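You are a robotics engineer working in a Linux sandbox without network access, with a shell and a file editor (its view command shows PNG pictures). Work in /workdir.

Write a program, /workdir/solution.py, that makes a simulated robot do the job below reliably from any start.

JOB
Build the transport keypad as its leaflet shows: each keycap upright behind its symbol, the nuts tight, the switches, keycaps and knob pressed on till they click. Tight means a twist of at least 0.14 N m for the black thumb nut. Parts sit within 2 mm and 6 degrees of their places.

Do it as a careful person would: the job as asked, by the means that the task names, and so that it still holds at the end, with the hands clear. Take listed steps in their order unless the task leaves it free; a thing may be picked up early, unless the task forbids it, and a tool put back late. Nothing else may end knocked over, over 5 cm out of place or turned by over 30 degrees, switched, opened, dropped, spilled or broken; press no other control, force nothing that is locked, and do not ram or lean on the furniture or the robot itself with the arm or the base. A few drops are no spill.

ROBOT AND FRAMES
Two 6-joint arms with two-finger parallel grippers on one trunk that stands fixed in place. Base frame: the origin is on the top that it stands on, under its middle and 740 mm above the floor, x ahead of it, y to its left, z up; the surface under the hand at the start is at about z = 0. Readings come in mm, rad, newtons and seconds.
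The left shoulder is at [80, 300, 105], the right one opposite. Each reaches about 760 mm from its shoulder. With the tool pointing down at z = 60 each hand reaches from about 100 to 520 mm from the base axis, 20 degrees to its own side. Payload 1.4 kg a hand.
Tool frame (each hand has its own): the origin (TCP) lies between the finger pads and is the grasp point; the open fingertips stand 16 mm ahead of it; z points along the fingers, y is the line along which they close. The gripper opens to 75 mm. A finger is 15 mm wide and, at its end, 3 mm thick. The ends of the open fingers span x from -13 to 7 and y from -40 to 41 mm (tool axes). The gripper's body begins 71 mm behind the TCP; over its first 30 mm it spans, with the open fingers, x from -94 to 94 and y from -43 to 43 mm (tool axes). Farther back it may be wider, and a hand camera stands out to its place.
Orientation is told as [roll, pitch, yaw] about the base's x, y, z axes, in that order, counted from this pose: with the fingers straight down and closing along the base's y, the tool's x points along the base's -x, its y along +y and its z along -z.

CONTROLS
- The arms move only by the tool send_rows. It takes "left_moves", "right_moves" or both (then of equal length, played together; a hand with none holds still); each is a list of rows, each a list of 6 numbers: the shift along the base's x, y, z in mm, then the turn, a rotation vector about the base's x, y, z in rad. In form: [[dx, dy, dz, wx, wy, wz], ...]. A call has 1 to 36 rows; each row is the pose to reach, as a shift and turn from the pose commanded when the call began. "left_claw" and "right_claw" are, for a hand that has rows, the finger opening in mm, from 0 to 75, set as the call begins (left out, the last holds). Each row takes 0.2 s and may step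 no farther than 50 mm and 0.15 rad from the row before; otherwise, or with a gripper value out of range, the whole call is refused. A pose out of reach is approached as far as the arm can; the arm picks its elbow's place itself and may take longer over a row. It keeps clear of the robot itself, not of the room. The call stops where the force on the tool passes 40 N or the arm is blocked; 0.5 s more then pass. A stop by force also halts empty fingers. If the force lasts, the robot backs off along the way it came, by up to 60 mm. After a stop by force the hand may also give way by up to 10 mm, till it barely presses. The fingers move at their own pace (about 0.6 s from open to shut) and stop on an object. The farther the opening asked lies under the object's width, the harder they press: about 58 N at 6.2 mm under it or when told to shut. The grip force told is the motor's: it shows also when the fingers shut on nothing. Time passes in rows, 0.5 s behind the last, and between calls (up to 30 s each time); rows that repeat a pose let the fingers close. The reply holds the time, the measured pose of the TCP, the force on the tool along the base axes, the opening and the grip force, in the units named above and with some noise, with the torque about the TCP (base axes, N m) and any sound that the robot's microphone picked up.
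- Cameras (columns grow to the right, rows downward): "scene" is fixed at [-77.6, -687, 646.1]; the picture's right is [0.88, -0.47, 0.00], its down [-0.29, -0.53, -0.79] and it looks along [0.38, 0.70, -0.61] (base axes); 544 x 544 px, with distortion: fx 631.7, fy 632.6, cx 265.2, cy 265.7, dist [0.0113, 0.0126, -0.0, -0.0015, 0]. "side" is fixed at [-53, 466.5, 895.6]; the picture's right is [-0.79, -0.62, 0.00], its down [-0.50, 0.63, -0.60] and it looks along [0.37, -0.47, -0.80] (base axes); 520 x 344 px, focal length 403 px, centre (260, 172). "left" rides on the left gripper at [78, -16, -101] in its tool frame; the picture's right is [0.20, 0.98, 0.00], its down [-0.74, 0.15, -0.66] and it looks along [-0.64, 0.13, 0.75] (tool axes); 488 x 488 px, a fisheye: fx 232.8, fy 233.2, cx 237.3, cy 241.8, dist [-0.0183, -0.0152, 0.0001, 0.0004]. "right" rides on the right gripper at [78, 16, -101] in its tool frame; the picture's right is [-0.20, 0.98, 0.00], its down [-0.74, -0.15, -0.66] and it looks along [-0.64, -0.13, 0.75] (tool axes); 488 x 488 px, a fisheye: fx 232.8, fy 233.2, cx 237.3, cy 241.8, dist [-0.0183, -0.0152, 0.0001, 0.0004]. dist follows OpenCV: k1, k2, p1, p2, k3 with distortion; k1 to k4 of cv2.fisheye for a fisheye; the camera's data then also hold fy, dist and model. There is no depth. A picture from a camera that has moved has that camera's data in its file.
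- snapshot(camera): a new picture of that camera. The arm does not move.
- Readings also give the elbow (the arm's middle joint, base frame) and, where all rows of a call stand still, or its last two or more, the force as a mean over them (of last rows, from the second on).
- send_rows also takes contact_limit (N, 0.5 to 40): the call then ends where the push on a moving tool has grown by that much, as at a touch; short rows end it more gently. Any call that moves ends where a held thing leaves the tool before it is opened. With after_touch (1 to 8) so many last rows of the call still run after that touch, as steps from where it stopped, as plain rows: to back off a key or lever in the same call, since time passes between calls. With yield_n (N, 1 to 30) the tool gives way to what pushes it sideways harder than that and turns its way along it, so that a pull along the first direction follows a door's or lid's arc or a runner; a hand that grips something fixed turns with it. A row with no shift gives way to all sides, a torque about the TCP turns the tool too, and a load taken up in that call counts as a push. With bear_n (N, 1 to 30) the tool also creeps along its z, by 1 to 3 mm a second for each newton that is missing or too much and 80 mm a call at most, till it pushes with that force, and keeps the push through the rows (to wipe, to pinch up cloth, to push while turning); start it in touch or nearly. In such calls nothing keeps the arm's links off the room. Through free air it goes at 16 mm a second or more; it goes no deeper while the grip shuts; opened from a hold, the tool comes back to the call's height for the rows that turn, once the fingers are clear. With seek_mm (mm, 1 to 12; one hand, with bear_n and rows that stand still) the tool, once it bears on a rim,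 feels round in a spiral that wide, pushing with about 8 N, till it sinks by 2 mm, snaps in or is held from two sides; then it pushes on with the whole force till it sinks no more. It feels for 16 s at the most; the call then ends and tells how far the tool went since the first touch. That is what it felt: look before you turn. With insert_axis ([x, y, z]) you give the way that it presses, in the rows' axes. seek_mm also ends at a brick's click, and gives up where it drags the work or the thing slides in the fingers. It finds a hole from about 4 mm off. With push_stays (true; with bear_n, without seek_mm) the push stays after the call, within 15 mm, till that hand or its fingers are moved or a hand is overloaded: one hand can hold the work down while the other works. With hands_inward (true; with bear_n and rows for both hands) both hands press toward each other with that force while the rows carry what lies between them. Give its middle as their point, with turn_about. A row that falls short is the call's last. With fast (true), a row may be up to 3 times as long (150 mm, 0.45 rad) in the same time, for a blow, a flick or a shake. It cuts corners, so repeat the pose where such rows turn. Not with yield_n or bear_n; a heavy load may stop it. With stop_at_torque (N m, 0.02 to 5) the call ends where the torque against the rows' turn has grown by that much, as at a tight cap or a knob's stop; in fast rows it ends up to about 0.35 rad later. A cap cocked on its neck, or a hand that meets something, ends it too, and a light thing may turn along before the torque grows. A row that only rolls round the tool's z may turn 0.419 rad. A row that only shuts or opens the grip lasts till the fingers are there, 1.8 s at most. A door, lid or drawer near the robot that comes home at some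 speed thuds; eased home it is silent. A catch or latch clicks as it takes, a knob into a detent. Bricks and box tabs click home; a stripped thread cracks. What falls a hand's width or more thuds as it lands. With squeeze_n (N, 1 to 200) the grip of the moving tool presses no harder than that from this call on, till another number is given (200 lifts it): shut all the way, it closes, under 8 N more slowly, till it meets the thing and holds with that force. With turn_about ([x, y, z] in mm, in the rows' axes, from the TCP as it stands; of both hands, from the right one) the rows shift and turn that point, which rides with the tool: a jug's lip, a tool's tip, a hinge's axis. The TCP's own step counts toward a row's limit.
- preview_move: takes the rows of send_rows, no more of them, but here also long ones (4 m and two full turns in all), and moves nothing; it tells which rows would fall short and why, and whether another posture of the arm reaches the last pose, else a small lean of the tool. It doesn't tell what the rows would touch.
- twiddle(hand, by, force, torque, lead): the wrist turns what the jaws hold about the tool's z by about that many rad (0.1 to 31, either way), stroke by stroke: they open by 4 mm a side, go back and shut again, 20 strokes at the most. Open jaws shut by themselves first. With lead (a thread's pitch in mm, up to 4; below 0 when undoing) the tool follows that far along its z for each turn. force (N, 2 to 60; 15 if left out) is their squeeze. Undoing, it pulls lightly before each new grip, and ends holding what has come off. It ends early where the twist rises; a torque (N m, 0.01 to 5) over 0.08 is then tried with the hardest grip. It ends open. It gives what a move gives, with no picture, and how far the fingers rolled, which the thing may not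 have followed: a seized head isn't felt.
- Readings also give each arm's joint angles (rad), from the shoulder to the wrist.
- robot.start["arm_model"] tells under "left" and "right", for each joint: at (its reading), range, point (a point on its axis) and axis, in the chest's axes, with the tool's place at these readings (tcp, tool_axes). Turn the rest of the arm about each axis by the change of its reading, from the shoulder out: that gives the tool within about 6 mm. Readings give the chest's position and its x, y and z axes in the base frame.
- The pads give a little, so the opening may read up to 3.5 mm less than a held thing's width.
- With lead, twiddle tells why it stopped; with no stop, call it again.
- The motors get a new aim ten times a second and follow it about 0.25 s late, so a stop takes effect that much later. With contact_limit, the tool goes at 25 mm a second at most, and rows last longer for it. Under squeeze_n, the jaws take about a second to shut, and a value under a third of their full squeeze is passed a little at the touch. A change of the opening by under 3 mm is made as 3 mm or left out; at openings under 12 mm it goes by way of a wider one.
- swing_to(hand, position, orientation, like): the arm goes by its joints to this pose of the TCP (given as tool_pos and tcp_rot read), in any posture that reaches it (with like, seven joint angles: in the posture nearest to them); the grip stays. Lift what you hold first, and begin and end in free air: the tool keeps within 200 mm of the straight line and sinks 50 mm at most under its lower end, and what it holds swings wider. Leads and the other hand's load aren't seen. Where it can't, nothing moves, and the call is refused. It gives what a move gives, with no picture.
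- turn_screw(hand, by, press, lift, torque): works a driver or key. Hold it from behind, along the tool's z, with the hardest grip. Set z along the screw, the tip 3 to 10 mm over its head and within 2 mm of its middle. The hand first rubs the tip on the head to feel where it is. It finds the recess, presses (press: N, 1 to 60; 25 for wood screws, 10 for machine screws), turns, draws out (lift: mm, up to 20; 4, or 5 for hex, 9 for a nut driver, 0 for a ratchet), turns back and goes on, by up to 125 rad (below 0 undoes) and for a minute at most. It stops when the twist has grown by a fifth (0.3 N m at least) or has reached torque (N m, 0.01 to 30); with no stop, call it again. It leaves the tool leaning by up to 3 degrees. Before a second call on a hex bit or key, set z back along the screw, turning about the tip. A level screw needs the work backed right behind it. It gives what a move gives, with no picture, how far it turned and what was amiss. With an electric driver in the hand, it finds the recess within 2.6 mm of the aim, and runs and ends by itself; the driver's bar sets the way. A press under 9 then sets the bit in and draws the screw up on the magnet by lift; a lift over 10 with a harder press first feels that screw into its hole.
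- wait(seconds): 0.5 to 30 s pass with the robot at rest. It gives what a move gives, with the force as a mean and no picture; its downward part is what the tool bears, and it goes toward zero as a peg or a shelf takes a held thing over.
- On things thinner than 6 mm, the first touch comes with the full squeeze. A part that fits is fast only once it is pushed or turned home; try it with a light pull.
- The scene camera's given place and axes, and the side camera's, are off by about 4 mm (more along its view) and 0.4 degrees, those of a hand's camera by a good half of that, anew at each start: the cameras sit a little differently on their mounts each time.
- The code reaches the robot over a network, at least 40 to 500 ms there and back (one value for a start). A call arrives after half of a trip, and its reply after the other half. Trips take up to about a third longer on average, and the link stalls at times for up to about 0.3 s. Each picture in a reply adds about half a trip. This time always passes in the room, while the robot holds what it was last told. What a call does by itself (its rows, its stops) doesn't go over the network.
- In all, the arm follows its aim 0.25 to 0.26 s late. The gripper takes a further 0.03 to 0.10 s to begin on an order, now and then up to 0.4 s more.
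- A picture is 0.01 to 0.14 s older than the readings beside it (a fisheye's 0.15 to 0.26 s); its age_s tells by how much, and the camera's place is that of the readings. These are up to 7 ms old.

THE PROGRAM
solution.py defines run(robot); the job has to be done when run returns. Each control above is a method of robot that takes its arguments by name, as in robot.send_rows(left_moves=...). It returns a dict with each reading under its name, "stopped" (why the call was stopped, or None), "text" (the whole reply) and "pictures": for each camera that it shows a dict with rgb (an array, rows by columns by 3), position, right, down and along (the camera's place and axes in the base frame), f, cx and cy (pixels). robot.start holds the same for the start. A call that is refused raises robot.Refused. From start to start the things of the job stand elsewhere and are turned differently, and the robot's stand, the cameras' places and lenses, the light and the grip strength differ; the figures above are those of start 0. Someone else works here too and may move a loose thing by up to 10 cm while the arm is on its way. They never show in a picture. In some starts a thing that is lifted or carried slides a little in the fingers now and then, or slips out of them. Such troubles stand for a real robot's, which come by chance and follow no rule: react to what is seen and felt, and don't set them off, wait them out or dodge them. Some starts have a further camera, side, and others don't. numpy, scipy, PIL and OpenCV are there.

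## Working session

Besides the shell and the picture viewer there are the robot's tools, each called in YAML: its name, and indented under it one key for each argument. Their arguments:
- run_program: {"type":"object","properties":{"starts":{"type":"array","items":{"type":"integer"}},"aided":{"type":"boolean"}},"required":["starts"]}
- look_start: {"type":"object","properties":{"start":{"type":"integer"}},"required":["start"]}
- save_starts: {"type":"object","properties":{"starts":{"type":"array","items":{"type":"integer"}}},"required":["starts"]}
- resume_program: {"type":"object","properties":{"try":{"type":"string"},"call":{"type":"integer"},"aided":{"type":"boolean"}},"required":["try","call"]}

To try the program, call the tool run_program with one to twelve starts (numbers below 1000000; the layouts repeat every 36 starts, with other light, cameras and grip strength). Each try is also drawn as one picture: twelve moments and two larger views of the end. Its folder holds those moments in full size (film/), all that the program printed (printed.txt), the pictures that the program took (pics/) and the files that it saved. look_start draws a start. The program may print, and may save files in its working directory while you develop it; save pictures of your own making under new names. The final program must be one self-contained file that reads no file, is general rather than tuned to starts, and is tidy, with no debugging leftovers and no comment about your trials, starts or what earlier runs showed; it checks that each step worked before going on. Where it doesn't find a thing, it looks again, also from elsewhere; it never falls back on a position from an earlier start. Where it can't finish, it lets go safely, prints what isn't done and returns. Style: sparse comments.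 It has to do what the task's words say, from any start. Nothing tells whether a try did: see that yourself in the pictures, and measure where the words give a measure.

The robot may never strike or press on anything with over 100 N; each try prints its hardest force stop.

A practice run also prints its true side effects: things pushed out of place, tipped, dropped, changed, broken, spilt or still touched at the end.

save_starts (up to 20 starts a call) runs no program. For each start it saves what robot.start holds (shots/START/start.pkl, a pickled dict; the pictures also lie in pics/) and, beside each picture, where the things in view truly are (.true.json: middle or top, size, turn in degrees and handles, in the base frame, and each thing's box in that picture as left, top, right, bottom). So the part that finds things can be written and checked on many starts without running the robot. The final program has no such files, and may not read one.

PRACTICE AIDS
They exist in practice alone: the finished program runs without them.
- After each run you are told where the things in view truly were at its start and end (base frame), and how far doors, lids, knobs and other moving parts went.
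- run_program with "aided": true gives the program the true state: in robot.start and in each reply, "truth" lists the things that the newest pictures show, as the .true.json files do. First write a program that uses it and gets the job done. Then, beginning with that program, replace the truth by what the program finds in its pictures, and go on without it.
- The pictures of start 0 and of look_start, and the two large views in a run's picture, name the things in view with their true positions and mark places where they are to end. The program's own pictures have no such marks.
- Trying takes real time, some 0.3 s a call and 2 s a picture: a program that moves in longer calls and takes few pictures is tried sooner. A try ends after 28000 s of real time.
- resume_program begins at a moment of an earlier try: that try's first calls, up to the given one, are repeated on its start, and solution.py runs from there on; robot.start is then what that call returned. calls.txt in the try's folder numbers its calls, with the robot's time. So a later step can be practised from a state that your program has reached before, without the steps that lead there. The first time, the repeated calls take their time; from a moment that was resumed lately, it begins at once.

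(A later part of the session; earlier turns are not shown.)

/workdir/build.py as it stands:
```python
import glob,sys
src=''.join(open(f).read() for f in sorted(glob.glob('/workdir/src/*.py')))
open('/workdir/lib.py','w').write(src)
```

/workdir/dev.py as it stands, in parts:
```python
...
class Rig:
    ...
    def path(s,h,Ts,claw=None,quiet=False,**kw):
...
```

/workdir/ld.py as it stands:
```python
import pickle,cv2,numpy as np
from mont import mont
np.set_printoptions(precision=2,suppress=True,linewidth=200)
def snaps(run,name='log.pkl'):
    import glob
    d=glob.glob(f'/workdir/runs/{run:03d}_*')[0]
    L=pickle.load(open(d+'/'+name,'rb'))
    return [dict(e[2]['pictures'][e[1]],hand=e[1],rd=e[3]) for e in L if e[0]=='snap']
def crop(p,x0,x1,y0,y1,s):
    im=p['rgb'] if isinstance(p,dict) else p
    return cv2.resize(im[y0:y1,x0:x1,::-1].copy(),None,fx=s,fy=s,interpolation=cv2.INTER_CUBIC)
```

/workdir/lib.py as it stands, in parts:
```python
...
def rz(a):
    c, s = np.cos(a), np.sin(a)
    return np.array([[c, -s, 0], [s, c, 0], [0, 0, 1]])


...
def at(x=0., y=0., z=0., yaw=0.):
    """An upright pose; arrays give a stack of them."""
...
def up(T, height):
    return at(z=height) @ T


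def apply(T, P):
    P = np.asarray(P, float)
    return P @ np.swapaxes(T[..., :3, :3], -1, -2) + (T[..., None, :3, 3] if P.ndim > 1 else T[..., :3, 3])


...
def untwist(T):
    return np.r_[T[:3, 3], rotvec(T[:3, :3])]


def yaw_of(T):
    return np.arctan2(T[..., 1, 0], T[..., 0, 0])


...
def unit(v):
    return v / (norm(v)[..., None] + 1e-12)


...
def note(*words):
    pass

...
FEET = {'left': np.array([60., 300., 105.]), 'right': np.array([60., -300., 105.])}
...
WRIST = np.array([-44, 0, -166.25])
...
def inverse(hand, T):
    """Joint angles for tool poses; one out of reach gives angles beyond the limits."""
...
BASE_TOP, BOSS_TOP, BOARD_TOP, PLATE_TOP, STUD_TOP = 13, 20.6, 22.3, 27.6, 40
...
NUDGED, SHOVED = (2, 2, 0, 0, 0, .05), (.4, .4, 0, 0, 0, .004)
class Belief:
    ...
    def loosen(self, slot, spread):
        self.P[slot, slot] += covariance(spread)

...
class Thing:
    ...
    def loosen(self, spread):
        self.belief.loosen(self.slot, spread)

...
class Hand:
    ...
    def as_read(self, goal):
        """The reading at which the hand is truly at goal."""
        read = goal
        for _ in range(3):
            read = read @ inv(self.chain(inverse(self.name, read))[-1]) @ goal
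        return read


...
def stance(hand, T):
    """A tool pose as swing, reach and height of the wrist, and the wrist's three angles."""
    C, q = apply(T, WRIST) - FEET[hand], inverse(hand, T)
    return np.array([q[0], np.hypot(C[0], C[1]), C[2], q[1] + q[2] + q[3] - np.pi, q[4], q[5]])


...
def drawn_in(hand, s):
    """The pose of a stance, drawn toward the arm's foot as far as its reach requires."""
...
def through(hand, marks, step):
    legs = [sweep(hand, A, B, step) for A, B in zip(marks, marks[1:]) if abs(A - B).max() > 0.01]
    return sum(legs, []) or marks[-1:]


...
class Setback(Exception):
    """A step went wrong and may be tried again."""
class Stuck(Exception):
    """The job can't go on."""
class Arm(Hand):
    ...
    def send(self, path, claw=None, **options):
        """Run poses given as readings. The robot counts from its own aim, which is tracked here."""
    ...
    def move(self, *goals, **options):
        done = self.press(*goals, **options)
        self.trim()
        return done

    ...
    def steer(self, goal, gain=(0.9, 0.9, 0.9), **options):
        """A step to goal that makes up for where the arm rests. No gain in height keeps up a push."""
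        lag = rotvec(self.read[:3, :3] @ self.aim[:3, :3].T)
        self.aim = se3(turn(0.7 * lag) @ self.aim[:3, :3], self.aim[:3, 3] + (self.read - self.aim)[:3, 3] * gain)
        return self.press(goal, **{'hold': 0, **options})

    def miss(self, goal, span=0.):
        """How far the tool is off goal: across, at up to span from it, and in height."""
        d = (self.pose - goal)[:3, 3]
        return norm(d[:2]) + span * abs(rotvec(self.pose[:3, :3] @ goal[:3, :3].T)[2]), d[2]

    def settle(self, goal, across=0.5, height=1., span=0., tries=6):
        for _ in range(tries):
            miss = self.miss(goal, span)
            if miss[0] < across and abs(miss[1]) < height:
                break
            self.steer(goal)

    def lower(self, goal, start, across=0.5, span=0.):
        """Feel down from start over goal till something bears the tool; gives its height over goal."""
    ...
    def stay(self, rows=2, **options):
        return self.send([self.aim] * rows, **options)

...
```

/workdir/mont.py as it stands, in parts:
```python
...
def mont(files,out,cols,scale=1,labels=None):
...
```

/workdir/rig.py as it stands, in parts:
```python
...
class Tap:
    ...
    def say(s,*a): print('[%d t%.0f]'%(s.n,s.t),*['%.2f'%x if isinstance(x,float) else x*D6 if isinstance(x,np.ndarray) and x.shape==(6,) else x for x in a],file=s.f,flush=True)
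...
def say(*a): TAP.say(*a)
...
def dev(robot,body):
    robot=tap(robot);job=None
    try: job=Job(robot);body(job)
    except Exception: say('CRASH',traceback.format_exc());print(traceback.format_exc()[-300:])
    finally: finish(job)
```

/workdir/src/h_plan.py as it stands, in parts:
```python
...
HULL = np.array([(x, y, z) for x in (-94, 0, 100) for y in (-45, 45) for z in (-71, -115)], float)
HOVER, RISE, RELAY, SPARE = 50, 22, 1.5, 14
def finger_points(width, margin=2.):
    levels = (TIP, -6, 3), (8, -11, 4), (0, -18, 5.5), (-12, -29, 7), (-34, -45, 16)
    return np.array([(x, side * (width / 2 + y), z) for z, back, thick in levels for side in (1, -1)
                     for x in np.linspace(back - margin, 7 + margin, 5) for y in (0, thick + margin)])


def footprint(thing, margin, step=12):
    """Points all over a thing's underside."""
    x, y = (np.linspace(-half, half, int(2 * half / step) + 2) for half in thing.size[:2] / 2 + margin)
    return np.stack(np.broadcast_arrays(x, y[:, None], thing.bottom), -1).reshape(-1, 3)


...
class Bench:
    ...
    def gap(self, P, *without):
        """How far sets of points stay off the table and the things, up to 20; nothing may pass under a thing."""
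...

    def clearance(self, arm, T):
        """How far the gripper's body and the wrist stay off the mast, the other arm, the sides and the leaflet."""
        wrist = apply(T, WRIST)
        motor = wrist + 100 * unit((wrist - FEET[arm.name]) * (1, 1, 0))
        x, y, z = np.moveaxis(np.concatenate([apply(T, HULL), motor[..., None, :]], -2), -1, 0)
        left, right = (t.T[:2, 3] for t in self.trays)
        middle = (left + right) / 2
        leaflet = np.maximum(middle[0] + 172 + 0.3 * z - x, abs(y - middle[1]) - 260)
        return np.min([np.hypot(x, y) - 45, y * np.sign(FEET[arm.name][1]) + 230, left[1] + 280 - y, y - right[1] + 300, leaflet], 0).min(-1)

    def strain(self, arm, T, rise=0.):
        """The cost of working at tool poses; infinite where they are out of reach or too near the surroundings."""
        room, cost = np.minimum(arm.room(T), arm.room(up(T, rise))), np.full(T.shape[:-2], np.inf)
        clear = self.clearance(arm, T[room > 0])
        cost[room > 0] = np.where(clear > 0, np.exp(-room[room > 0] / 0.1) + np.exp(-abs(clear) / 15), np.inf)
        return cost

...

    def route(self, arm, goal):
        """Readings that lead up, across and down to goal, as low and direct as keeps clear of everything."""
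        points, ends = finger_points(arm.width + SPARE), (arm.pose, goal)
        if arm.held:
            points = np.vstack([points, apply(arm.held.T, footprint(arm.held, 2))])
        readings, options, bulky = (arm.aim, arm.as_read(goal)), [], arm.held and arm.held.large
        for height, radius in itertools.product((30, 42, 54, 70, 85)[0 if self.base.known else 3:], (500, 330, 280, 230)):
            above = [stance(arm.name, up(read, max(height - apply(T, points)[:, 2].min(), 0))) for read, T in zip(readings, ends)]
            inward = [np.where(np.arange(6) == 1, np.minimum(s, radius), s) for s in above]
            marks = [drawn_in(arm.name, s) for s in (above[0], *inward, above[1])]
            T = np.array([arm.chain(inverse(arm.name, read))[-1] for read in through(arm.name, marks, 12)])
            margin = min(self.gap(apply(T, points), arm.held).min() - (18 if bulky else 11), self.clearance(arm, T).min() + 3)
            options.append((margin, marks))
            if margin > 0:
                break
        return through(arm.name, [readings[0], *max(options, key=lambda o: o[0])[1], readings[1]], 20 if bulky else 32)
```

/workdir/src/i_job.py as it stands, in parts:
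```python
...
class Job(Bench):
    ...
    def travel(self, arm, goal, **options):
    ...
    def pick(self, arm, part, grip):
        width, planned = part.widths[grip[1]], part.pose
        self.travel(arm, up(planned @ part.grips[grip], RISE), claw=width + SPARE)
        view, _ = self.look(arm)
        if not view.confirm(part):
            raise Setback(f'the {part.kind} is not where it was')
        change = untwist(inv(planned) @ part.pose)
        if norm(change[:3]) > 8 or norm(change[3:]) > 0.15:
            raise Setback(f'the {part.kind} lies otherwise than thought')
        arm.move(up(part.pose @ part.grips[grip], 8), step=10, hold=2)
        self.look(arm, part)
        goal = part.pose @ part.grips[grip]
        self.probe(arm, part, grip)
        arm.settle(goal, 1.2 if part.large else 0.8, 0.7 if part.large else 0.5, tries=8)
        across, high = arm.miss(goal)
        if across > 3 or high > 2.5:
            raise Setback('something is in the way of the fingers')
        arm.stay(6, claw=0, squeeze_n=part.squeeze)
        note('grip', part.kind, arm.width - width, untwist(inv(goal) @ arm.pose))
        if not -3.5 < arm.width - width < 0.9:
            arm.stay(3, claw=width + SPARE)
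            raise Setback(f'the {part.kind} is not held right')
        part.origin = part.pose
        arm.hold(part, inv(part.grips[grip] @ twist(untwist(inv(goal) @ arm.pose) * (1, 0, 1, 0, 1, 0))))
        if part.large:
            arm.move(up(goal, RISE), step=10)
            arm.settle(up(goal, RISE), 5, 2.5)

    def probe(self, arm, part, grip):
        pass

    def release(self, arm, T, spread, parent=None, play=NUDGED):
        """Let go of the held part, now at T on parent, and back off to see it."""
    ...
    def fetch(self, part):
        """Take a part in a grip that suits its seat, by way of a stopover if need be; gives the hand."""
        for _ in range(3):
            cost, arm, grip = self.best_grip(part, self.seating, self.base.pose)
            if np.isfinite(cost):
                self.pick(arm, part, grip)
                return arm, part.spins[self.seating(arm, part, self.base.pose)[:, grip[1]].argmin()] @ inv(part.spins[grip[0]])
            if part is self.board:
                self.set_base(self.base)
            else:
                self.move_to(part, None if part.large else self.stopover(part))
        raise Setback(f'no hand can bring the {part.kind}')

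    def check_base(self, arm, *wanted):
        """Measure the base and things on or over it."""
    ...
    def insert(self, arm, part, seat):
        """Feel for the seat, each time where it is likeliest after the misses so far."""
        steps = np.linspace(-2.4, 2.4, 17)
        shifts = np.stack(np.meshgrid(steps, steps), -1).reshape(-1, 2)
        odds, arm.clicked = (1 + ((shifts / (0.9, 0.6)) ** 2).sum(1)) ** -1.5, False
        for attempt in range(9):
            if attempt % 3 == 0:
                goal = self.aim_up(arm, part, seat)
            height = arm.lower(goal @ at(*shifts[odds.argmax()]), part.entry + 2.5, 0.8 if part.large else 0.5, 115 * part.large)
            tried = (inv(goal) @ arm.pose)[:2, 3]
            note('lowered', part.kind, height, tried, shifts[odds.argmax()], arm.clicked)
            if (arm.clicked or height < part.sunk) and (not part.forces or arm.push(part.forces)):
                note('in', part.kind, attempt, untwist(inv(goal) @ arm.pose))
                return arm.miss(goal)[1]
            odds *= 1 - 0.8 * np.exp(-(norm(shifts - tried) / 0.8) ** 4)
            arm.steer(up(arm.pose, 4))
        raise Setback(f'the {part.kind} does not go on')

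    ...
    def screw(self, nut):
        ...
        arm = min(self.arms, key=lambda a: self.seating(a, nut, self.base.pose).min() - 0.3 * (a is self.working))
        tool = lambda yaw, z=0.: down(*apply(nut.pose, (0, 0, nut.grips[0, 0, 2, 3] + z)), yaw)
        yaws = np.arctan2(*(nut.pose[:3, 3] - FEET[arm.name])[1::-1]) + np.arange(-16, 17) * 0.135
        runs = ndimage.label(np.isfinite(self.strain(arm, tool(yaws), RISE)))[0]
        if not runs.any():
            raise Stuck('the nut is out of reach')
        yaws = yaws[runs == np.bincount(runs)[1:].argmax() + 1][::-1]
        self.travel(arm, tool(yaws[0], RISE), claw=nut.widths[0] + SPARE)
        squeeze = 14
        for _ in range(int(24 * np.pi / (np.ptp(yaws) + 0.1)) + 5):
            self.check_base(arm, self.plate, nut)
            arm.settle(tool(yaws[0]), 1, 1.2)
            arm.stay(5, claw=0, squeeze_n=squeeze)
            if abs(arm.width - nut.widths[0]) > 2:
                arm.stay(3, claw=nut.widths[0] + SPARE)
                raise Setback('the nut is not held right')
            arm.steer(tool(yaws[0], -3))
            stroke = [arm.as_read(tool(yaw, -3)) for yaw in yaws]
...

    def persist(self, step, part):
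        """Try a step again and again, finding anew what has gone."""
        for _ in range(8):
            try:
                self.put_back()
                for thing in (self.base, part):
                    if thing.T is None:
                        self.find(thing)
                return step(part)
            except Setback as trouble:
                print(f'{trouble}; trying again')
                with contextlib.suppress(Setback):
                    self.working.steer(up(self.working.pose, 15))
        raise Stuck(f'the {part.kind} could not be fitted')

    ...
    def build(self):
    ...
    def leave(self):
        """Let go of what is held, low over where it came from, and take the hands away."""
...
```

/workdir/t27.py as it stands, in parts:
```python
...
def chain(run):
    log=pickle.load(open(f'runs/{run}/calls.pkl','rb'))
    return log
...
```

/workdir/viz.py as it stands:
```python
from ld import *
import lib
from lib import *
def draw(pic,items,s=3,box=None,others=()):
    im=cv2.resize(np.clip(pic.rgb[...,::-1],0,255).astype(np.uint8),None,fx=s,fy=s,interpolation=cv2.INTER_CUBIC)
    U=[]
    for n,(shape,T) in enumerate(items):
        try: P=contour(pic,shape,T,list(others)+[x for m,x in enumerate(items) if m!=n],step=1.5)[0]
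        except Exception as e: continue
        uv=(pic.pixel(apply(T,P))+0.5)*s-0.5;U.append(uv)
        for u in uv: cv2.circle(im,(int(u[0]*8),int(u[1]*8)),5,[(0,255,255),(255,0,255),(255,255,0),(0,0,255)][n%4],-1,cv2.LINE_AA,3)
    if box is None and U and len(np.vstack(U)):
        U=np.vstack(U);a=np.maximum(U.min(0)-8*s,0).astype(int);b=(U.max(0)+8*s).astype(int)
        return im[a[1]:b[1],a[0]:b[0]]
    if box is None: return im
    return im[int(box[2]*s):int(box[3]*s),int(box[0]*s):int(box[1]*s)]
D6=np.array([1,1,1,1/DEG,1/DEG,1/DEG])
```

```bash
cd /workdir; sed -n '/^\[76 t/,/^\[91 /p' runs/018_start260/out.txt | cut -c1-130; grep END runs/018_start260/out.txt | head -2;  sed -n '/^\[51 t155/,/^\[58 /p' runs/018_start252/out.txt | cut -c1-130; python - <<'E'
from viz import *
import glob
ims=[]
for s,ks in ((252,(3,4,5)),(260,(3,5,6))):
    fs=sorted(glob.glob(f'runs/018_start{s}/film/*.png'))
    ims+=[cv2.imread(fs[k])[:,:,::-1] for k in ks]
mont(ims,'/workdir/v/a.png',3)
E
```

```text
[76 t159] l 5  [510.2 238.   39.6] y44.0 t8.2 F [-0.1  0.4 -1. ] Tz -0.01 w 49.00 28.50
[77 t160] l 1  [510.  238.   43.7] y43.9 t8.2 F [-1.8 -0.7 -0.4] Tz 0.01 w 49.00 28.60
[78 t168] l 36  [274.2 -61.1  67. ] y30.3 t11.8 F [-1.   2.6 -0.4] Tz 0.01 w 49.00 28.60
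[79 t169] l 2  [274.3 -61.2  67.2] y30.3 t11.8 F [ 0.1  0.7 -0.8] Tz -0.01 w 49.00 28.30
[80 t169]   fit base 0.99 68 s0 [ 0.04  0.02  0.02 -0.   -0.02  0.22] sd [2.83 1.66 1.  ] 0.14s
[80 t169]   fit board 0.85 361 s2 [ 1.27 -0.37 -0.77  0.96 -0.22 -0.41] sd [1.04 0.86 1.58] 0.16s
[81 t171] l 1  [272.3 -61.1  55.1] y30.4 t12.2 F [ 0.2 -0.9  0.6] Tz 0.00 w 49.00 28.20
[82 t172] l 1  [272.5 -61.7  54.5] y30.2 t12.2 F [-1.4  1.8 -1.1] Tz -0.01 w 49.00 28.70
[83 t172] l 1  [273.5 -62.9  54.5] y30.3 t12.3 F [-1.2  1.3 -0.7] Tz 0.04 w 49.00 28.40
[84 t173] l 1  [272.4 -62.5  54. ] y30.1 t12.1 F [-2.8  4.3 -2.2] Tz -0.01 w 49.00 28.40
[85 t174] l 1  [272.8 -61.9  54.4] y29.9 t12.3 F [-0.9  0.6 -2.1] Tz 0.05 w 49.00 28.90
[86 t175] l 1  [273.7 -62.9  53.3] y30.5 t12.3 F [ 1.2 -1.8  0.2] Tz 0.01 w 49.00 28.50
[87 t176] l 1  [272.8 -63.   51.9] y30.4 t12.1 F [ 0.5 -1.5  0.9] Tz 0.01 w 49.00 28.30
[88 t176] l 1  [273.  -63.1  51.7] y30.5 t12.1 F [ 0.6 -1.5  2.5] Tz -0.03 w 49.00 28.50
[89 t177] l 1  [272.9 -63.   51.5] y30.5 t12.1 F [ 0.4 -2.2  3.2] Tz 0.03 w 49.00 28.80
[90 t178] l 1  [272.9 -62.9  51. ] y30.4 t12.0 F [-0.7 -2.3  6.3] Tz 0.07 w 49.00 28.40
[90 t178] # lowered board 17.86 [-2.95 -0.36] [0. 0.] False
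[91 t179] l 1  [272.6 -62.   51.3] y30.2 t12.0 F [-0.1  0.2  1.1] Tz 0.07 w 49.00 28.50
[469 t848] END rack [327.11 179.51  -0.05   0.01   0.04   4.31] 
[469 t848] END tray [ 314.24 -418.49   -0.15   -0.01   -0.03   -3.47] 
[51 t155] r 1  [312.1  -1.2  52.8] y154.3 t0.5 F [ 0.9  1.5 -5.3] Tz 0.01 w 35.60 58.20
[51 t155] == set_down right [220. -45.   0.   0.   0.  30.] cpu55
[52 t160] r 22  [228.7 -40.   56.1] y30.3 t3.5 F [ 1.8  2.4 -5.1] Tz -0.02 w 35.60 57.70
[53 t160]   fit tray 0.90 138 s7 [-1.31 -0.25 -1.56  0.13  0.53  0.23] sd [1.26 1.06 1.36] 0.05s
[53 t160]   fit base 0.87 485 s0 [ 0.17 -0.24 -0.15 -0.27 -0.39 -0.03] sd [1.19 0.81 1.02] 0.26s
[54 t162] r 1  [218.6 -47.5  35. ] y30.1 t1.4 F [ 2.4  3.6 -5.7] Tz -0.03 w 35.60 57.80
[55 t164] r 1  [220.3 -45.7  35.1] y30.0 t0.4 F [ 0.8  0.9 -6.4] Tz -0.03 w 35.60 58.00
[56 t165] r 1  [220.2 -45.2  34.8] y29.8 t0.4 F [ 2.3  4.2 -6.4] Tz 0.01 w 35.60 57.80
[57 t166] r 1  [220.2 -45.2  32.5] y29.9 t0.4 F [-1.  -0.6 -6.5] Tz -0.02 w 35.60 58.10
[58 t167] r 1  [220.  -45.1  31.3] y30.1 t0.5 F [ 0.4  1.1 -5.2] Tz -0.03 w 35.60 57.70
```

View /workdir/v/a.png

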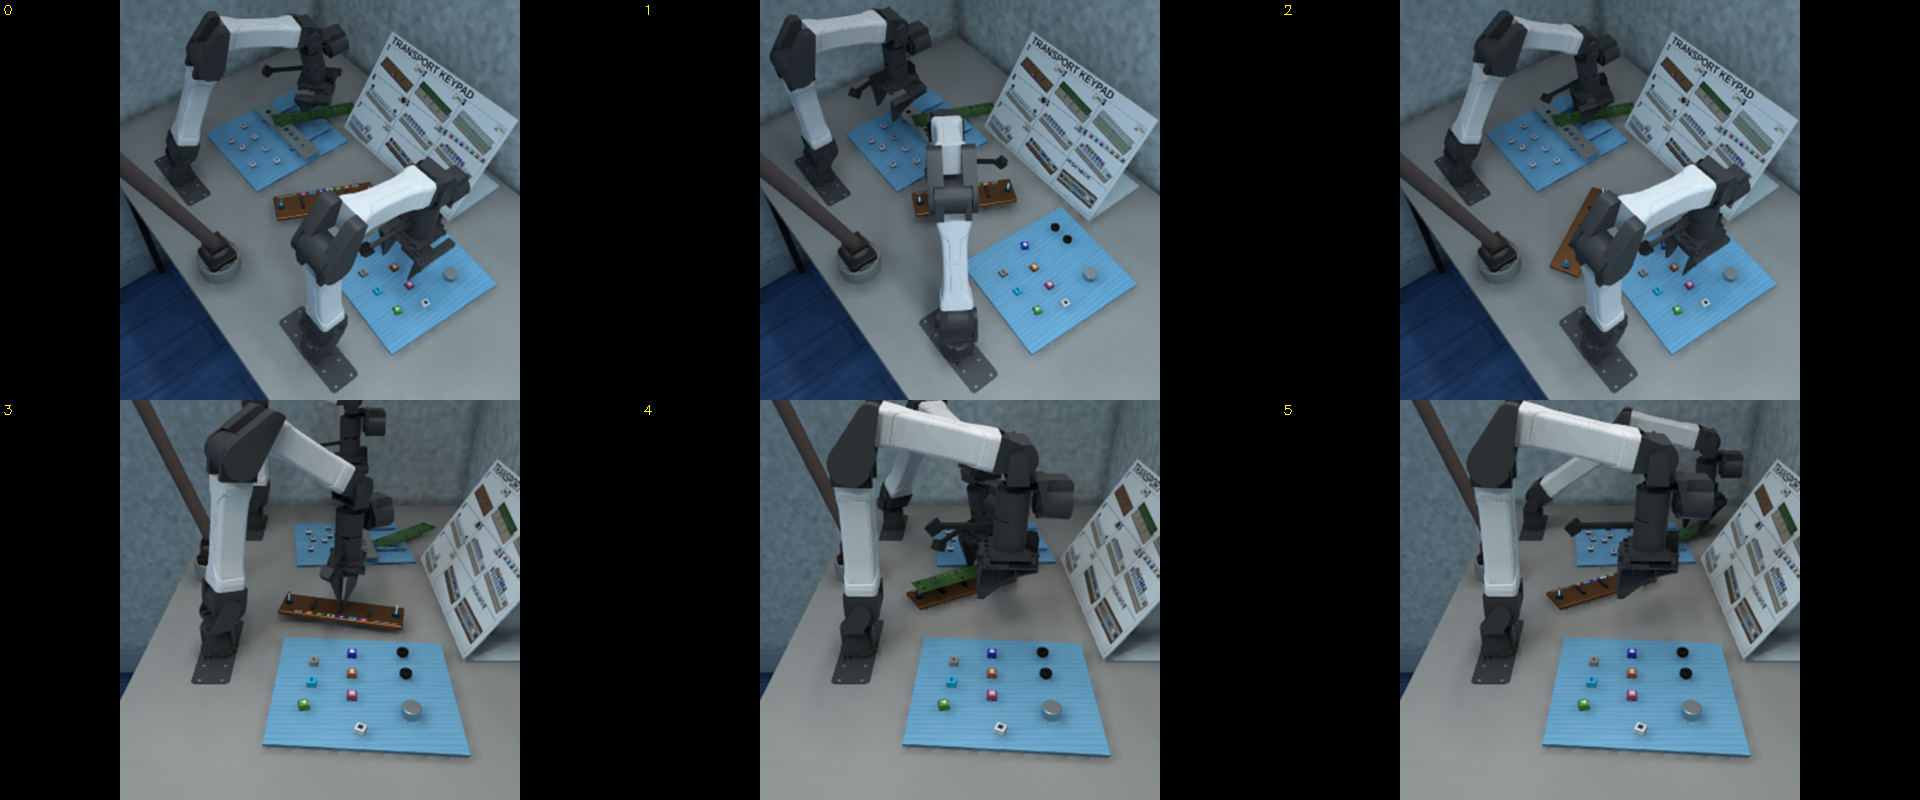

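```bash
cd /workdir; python - <<'E'
import re
def sub(f,a,b):
    s=open(f).read();assert s.count(a)==1,(f,a,s.count(a));open(f,'w').write(s.replace(a,b))
H='src/h_plan.py';J='src/i_job.py'
sub(H,'''    def clearance(self, arm, T):
        """How far the gripper's body and the wrist stay off the mast, the other arm, the sides and the leaflet."""
        wrist = apply(T, WRIST)
        motor = wrist + 100 * unit((wrist - FEET[arm.name]) * (1, 1, 0))
        x, y, z = np.moveaxis(np.concatenate([apply(T, HULL), motor[..., None, :]], -2), -1, 0)
        left, right = (t.T[:2, 3] for t in self.trays)
        middle = (left + right) / 2
        leaflet = np.maximum(middle[0] + 172 + 0.3 * z - x, abs(y - middle[1]) - 260)
        return np.min([np.hypot(x, y) - 45, y * np.sign(FEET[arm.name][1]) + 230, left[1] + 280 - y, y - right[1] + 300, leaflet], 0).min(-1)
''','''    def before_leaflet(self, P):
        """How far points lie before the leaflet, which leans back behind the trays, and how far beside it."""
        Q = P - np.mean([t.T[:3, 3] for t in self.trays], 0)
        return 172 + 0.3 * Q[..., 2] - Q[..., 0], abs(Q[..., 1]) - 260

    def leeway(self, P):
        """How far sets of points stay off the mast, the arms' feet, the sides and the leaflet."""
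        x, y, (left, right) = P[..., 0], P[..., 1], (t.T[1, 3] for t in self.trays)
        feet = np.hypot(x - FEET['left'][0], abs(y) - FEET['left'][1]) - 50
        return np.min([np.hypot(x, y) - 45, feet, left + 280 - y, y - right + 300, np.maximum(*self.before_leaflet(P))], 0).min(-1)

    def clearance(self, arm, T):
        """How far the gripper's body and the wrist stay off the surroundings and the other arm."""
        wrist = apply(T, WRIST)
        motor = wrist + 100 * unit((wrist - FEET[arm.name]) * (1, 1, 0))
        P = np.concatenate([apply(T, HULL), motor[..., None, :]], -2)
        return np.minimum(self.leeway(P), (P[..., 1] * np.sign(FEET[arm.name][1])).min(-1) + 230)
''')
s=open(H).read();s=s[:s.index('    def route(self')]+'''    def route(self, arm, goal):
        """Readings that lead up, back from the leaflet, across and down to goal, as low and direct as keeps clear of everything."""
        points, ends = finger_points(arm.width + SPARE), (arm.pose, goal)
        if arm.held:
            points = np.vstack([points, apply(arm.held.T, footprint(arm.held, 2))])
        readings, options, bulky = (arm.aim, arm.as_read(goal)), [], arm.held and arm.held.large
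        backs = [at(x=min(self.before_leaflet(apply(T, points))[0].min() - 10, 0) * bool(bulky)) for T in ends]
        for height, radius in itertools.product((30, 42, 54, 70, 85)[0 if self.base.known else 3:], (500, 380, 330, 280, 230)):
            above = [up(read, max(height - apply(T, points)[:, 2].min(), 0)) for read, T in zip(readings, ends)]
            outer = [stance(arm.name, back @ read) for back, read in zip(backs, above)]
            inner = [np.where(np.arange(6) == 1, np.minimum(s, radius), s) for s in outer]
            marks = [drawn_in(arm.name, s) for s in (outer[0], *inner, outer[1])]
            T = np.array([arm.chain(inverse(arm.name, read))[-1] for read in through(arm.name, marks, 12)])
            P = apply(T, points)
            margin = min(self.gap(P, arm.held).min() - (18 if bulky else 11), self.clearance(arm, T).min() + 3,
                         self.leeway(P).min() if bulky else np.inf)
            first, last = (drawn_in(arm.name, stance(arm.name, read)) for read in above)
            options.append((margin, [readings[0], first, *marks, last, readings[1]]))
            if margin > 0:
                break
        note('route', margin, max(o[0] for o in options), height, radius)
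        return through(arm.name, max(options, key=lambda o: o[0])[1], 20 if bulky else 32)
''';open(H,'w').write(s)
sub(J,'''        for _ in range(3):
            self.travel(arm, up(part.home.pose @ seat @ inv(part.T), part.hover))
            part.loosen(part.play / 20)
            self.check_base(arm, part.home, part)
            goal = part.home.pose @ seat @ inv(part.T)
            if arm.miss(goal)[0] < 4:
                break
        return goal
''','''        over = lambda aside: part.home.pose @ at(0, aside, part.hover) @ seat @ inv(part.T)
        asides = [y for y in (32, -32) if part.large and np.isfinite(self.strain(arm, over(y)[None]))][:1]
        for aside in (*asides, 0, 0, 0):
            self.travel(arm, over(aside))
            part.loosen(part.play / 20)
            self.check_base(arm, part.home, part)
            if arm.miss(over(0))[0] < 4:
                break
        return part.home.pose @ seat @ inv(part.T)
''')
sub(J,'''            height = arm.lower(goal @ at(*shifts[odds.argmax()]), part.entry + 2.5, 0.8 if part.large else 0.5, 115 * part.large)
            tried = (inv(goal) @ arm.pose)[:2, 3]
''','''            axes = rz(yaw_of(goal))[:2, :2]
            height = arm.lower(at(*axes @ shifts[odds.argmax()]) @ goal, part.entry + 2.5, 0.8 if part.large else 0.5, 115 * part.large)
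            tried = (arm.pose - goal)[:2, 3] @ axes
''')
s=open(J).read();a=s.index('        squeeze = 14\n');b=s.index('    def persist(')
s=s[:a]+'''        width, turned_down = nut.widths[0], 0
        for _ in range(int(26 * np.pi / (np.ptp(yaws) + 0.1)) + 5):
            self.check_base(arm, self.plate, nut)
            arm.settle(tool(yaws[0]), 1, 1.2)
            arm.stay(3, claw=0, squeeze_n=200)
            held, now, torque = abs(arm.width - width) < 2, 0, 0
            if held:
                arm.steer(tool(yaws[0], -2))
                stroke = [arm.as_read(tool(yaw, -2)) for yaw in yaws]
                done = arm.send(stroke, stop_at_torque=0.15)
                now = abs(np.array([yaw_of(inv(T) @ arm.read) for T in stroke])).argmin()
                held = abs(arm.width - width) < 2
                if held and not done:
                    arm.send([at(*arm.read[:3, 3], -more) @ at(*-arm.read[:3, 3]) @ arm.read for more in (.03, .05, .07, .07, .07)])
                    torque = arm.reply[arm.name + '_ft_torque'][2]
                note('stroke', done, now, len(yaws), 'h', nut.T[2, 3] - PLATE_TOP, arm.miss(tool(0))[1], 'T', torque, untwist(self.base.pose))
                arm.steer(arm.pose)
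            arm.stay(3, claw=width + SPARE)
            self.base.loosen(NUDGED)
            nut.loosen((0, 0, .5, 0, 0, 0))
            if not held:
                raise Setback('the nut is not held right')
            low = nut.T[2, 3] - PLATE_TOP < 1.8
            turned_down += low * (yaws[0] - yaws[now] + 6 * (not done))
            if low and (torque > 0.18 or turned_down > 20):
                arm.move(up(arm.pose, RISE), step=15, hold=2)
                self.check_base(arm, self.plate, nut)
                note('tight', nut.T[2, 3] - PLATE_TOP)
                return
            arm.send([arm.as_read(tool(yaw)) for yaw in (*yaws[now::-2], yaws[0], yaws[0])], fast=True)
        raise Stuck('the nut does not get tight')

'''+s[b:]
s=s.replace("        self.probe(arm, part, grip)\n","").replace("    def probe(self, arm, part, grip):\n        pass\n\n","")
open(J,'w').write(s)
E
cat > dev_full.py <<'E'
import sys; sys.path.insert(0,'/workdir')
from rig import *
def body(job):
    try: job.build()
    except (Stuck,Setback) as e: say('STUCK',e);print('STUCK',e)
    else: say('BUILT');print('BUILT')
    job.leave()
def run(robot): dev(robot,body)
E
cp dev_full.py solution.py; python build.py; cat fake.py
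```

```text
# dry run of the job layer against a perfect fake arm and blind eyes, to catch exceptions
import os;os.makedirs('/tmp/fake',exist_ok=True)
import rig,sys,pickle
from rig import *
from show import run_dir
st=sys.argv[1];start=pickle.load(open(run_dir(f'16:{st}')+'/calls.pkl','rb'))[0][2];os.chdir('/tmp/fake')
class R:
    Refused=KeyError
    def __init__(s): s.start=start;s.t=0;s.n=0
    def send_rows(s,**kw):
        h='left' if 'left_moves' in kw else 'right';arm=job.arms[h=='right'];rows=np.array(kw[h+'_moves'])
        d=np.diff(np.vstack([np.zeros(6),rows]),axis=0);k=3 if kw.get('fast') else 1
        assert norm(d[:,:3]).max()<=50*k and len(rows)<=36
        r=rows[-1];T=se3(turn(r[3:])@arm.aim[:3,:3],arm.aim[:3,3]+r[:3]);heard=None
        P=arm.chain(inverse(h,T))[-1]
        if arm.held:
            p=arm.held;Z=P@p.T;floor=p.origin[2,3] if norm(Z[:2,3]-p.origin[:2,3])<9 else 0 if p is job.base else job.ground(*Z[:2,3])
            if p.home and p.home.known and norm((p.home.pose@p.seat-Z)[:2,3])<5:
                floor=(p.home.pose@p.seat)[2,3]+3*(p.kind=='nut')
                if Z[2,3]<floor-10 and p.forces: heard='snap'
            if Z[2,3]<floor: T=up(T,floor-Z[2,3])
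        w=arm.width
        if h+'_claw' in kw: w=kw[h+'_claw'] or arm.width-SPARE
        s.t+=.2*len(rows)+.7;s.n+=1
        return {'stopped':None,'text':'','time':s.t,h+'_tool_pos':T[:3,3],h+'_tcp_rot':Rotation.from_matrix(T[:3,:3]@DOWN).as_euler('xyz'),h+'_width':w,h+'_force':[0,0,0],h+'_ft_torque':[0,0,.3],h+'_grip_force':0,'heard':heard}
r=R();tap(r);job=load(f'/tmp/rp/{st}/job.pkl');rig.TAP.limit=1e9
pic=Picture(start['pictures']['left']);Arm.picture=lambda s:pic
View.__init__=lambda s,arm,things,pic=None:s.__dict__.update(arm=arm,things=things)
def see(s,t,least=0):
    if t.kind=='nut' and t.parent is job.base: t.T=up(t.T,-1.2*(t.T[2,3]>PLATE_TOP))
    return True
View.see=see;View.confirm=lambda s,p:True;View.covers=lambda s,p:True;View.unlike=lambda *a:0
job.survey=lambda:None
job.build();job.leave();print(st,r.t,r.n,time.process_time())
```

```bash
cd /workdir; ls /tmp/rp; sed -i "s#os.chdir('/tmp/fake')#os.makedirs('/tmp/fake/'+st,exist_ok=True);os.chdir('/tmp/fake/'+st)#" fake.py; nproc; for s in $(ls /tmp/rp); do (timeout 500 python fake.py $s 2>&1 | tail -1 | cut -c1-150) & done; wait; for s in $(ls /tmp/rp); do echo $s $(grep '# route' /tmp/fake/$s/out.txt | awk '$6<0{printf "%s:%s ",$1,$6}' | cut -c1-200); done
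```

```text
221
223
226
227
228
229
236
240
243
244
2
AttributeError: 'Arm' object has no attribute 'clicked'
AttributeError: 'Arm' object has no attribute 'clicked'
AttributeError: 'Arm' object has no attribute 'clicked'
AttributeError: 'Arm' object has no attribute 'clicked'
223 748.5999999999973 410 21.018383544
lib.Stuck: the red could not be fitted
lib.Stuck: the red could not be fitted
lib.Stuck: the switch could not be fitted
lib.Stuck: the purple could not be fitted
lib.Stuck: the switch could not be fitted
221 [73:-1.39
223
226 [21:-3.97
227
228
229
236
240
243
244
```

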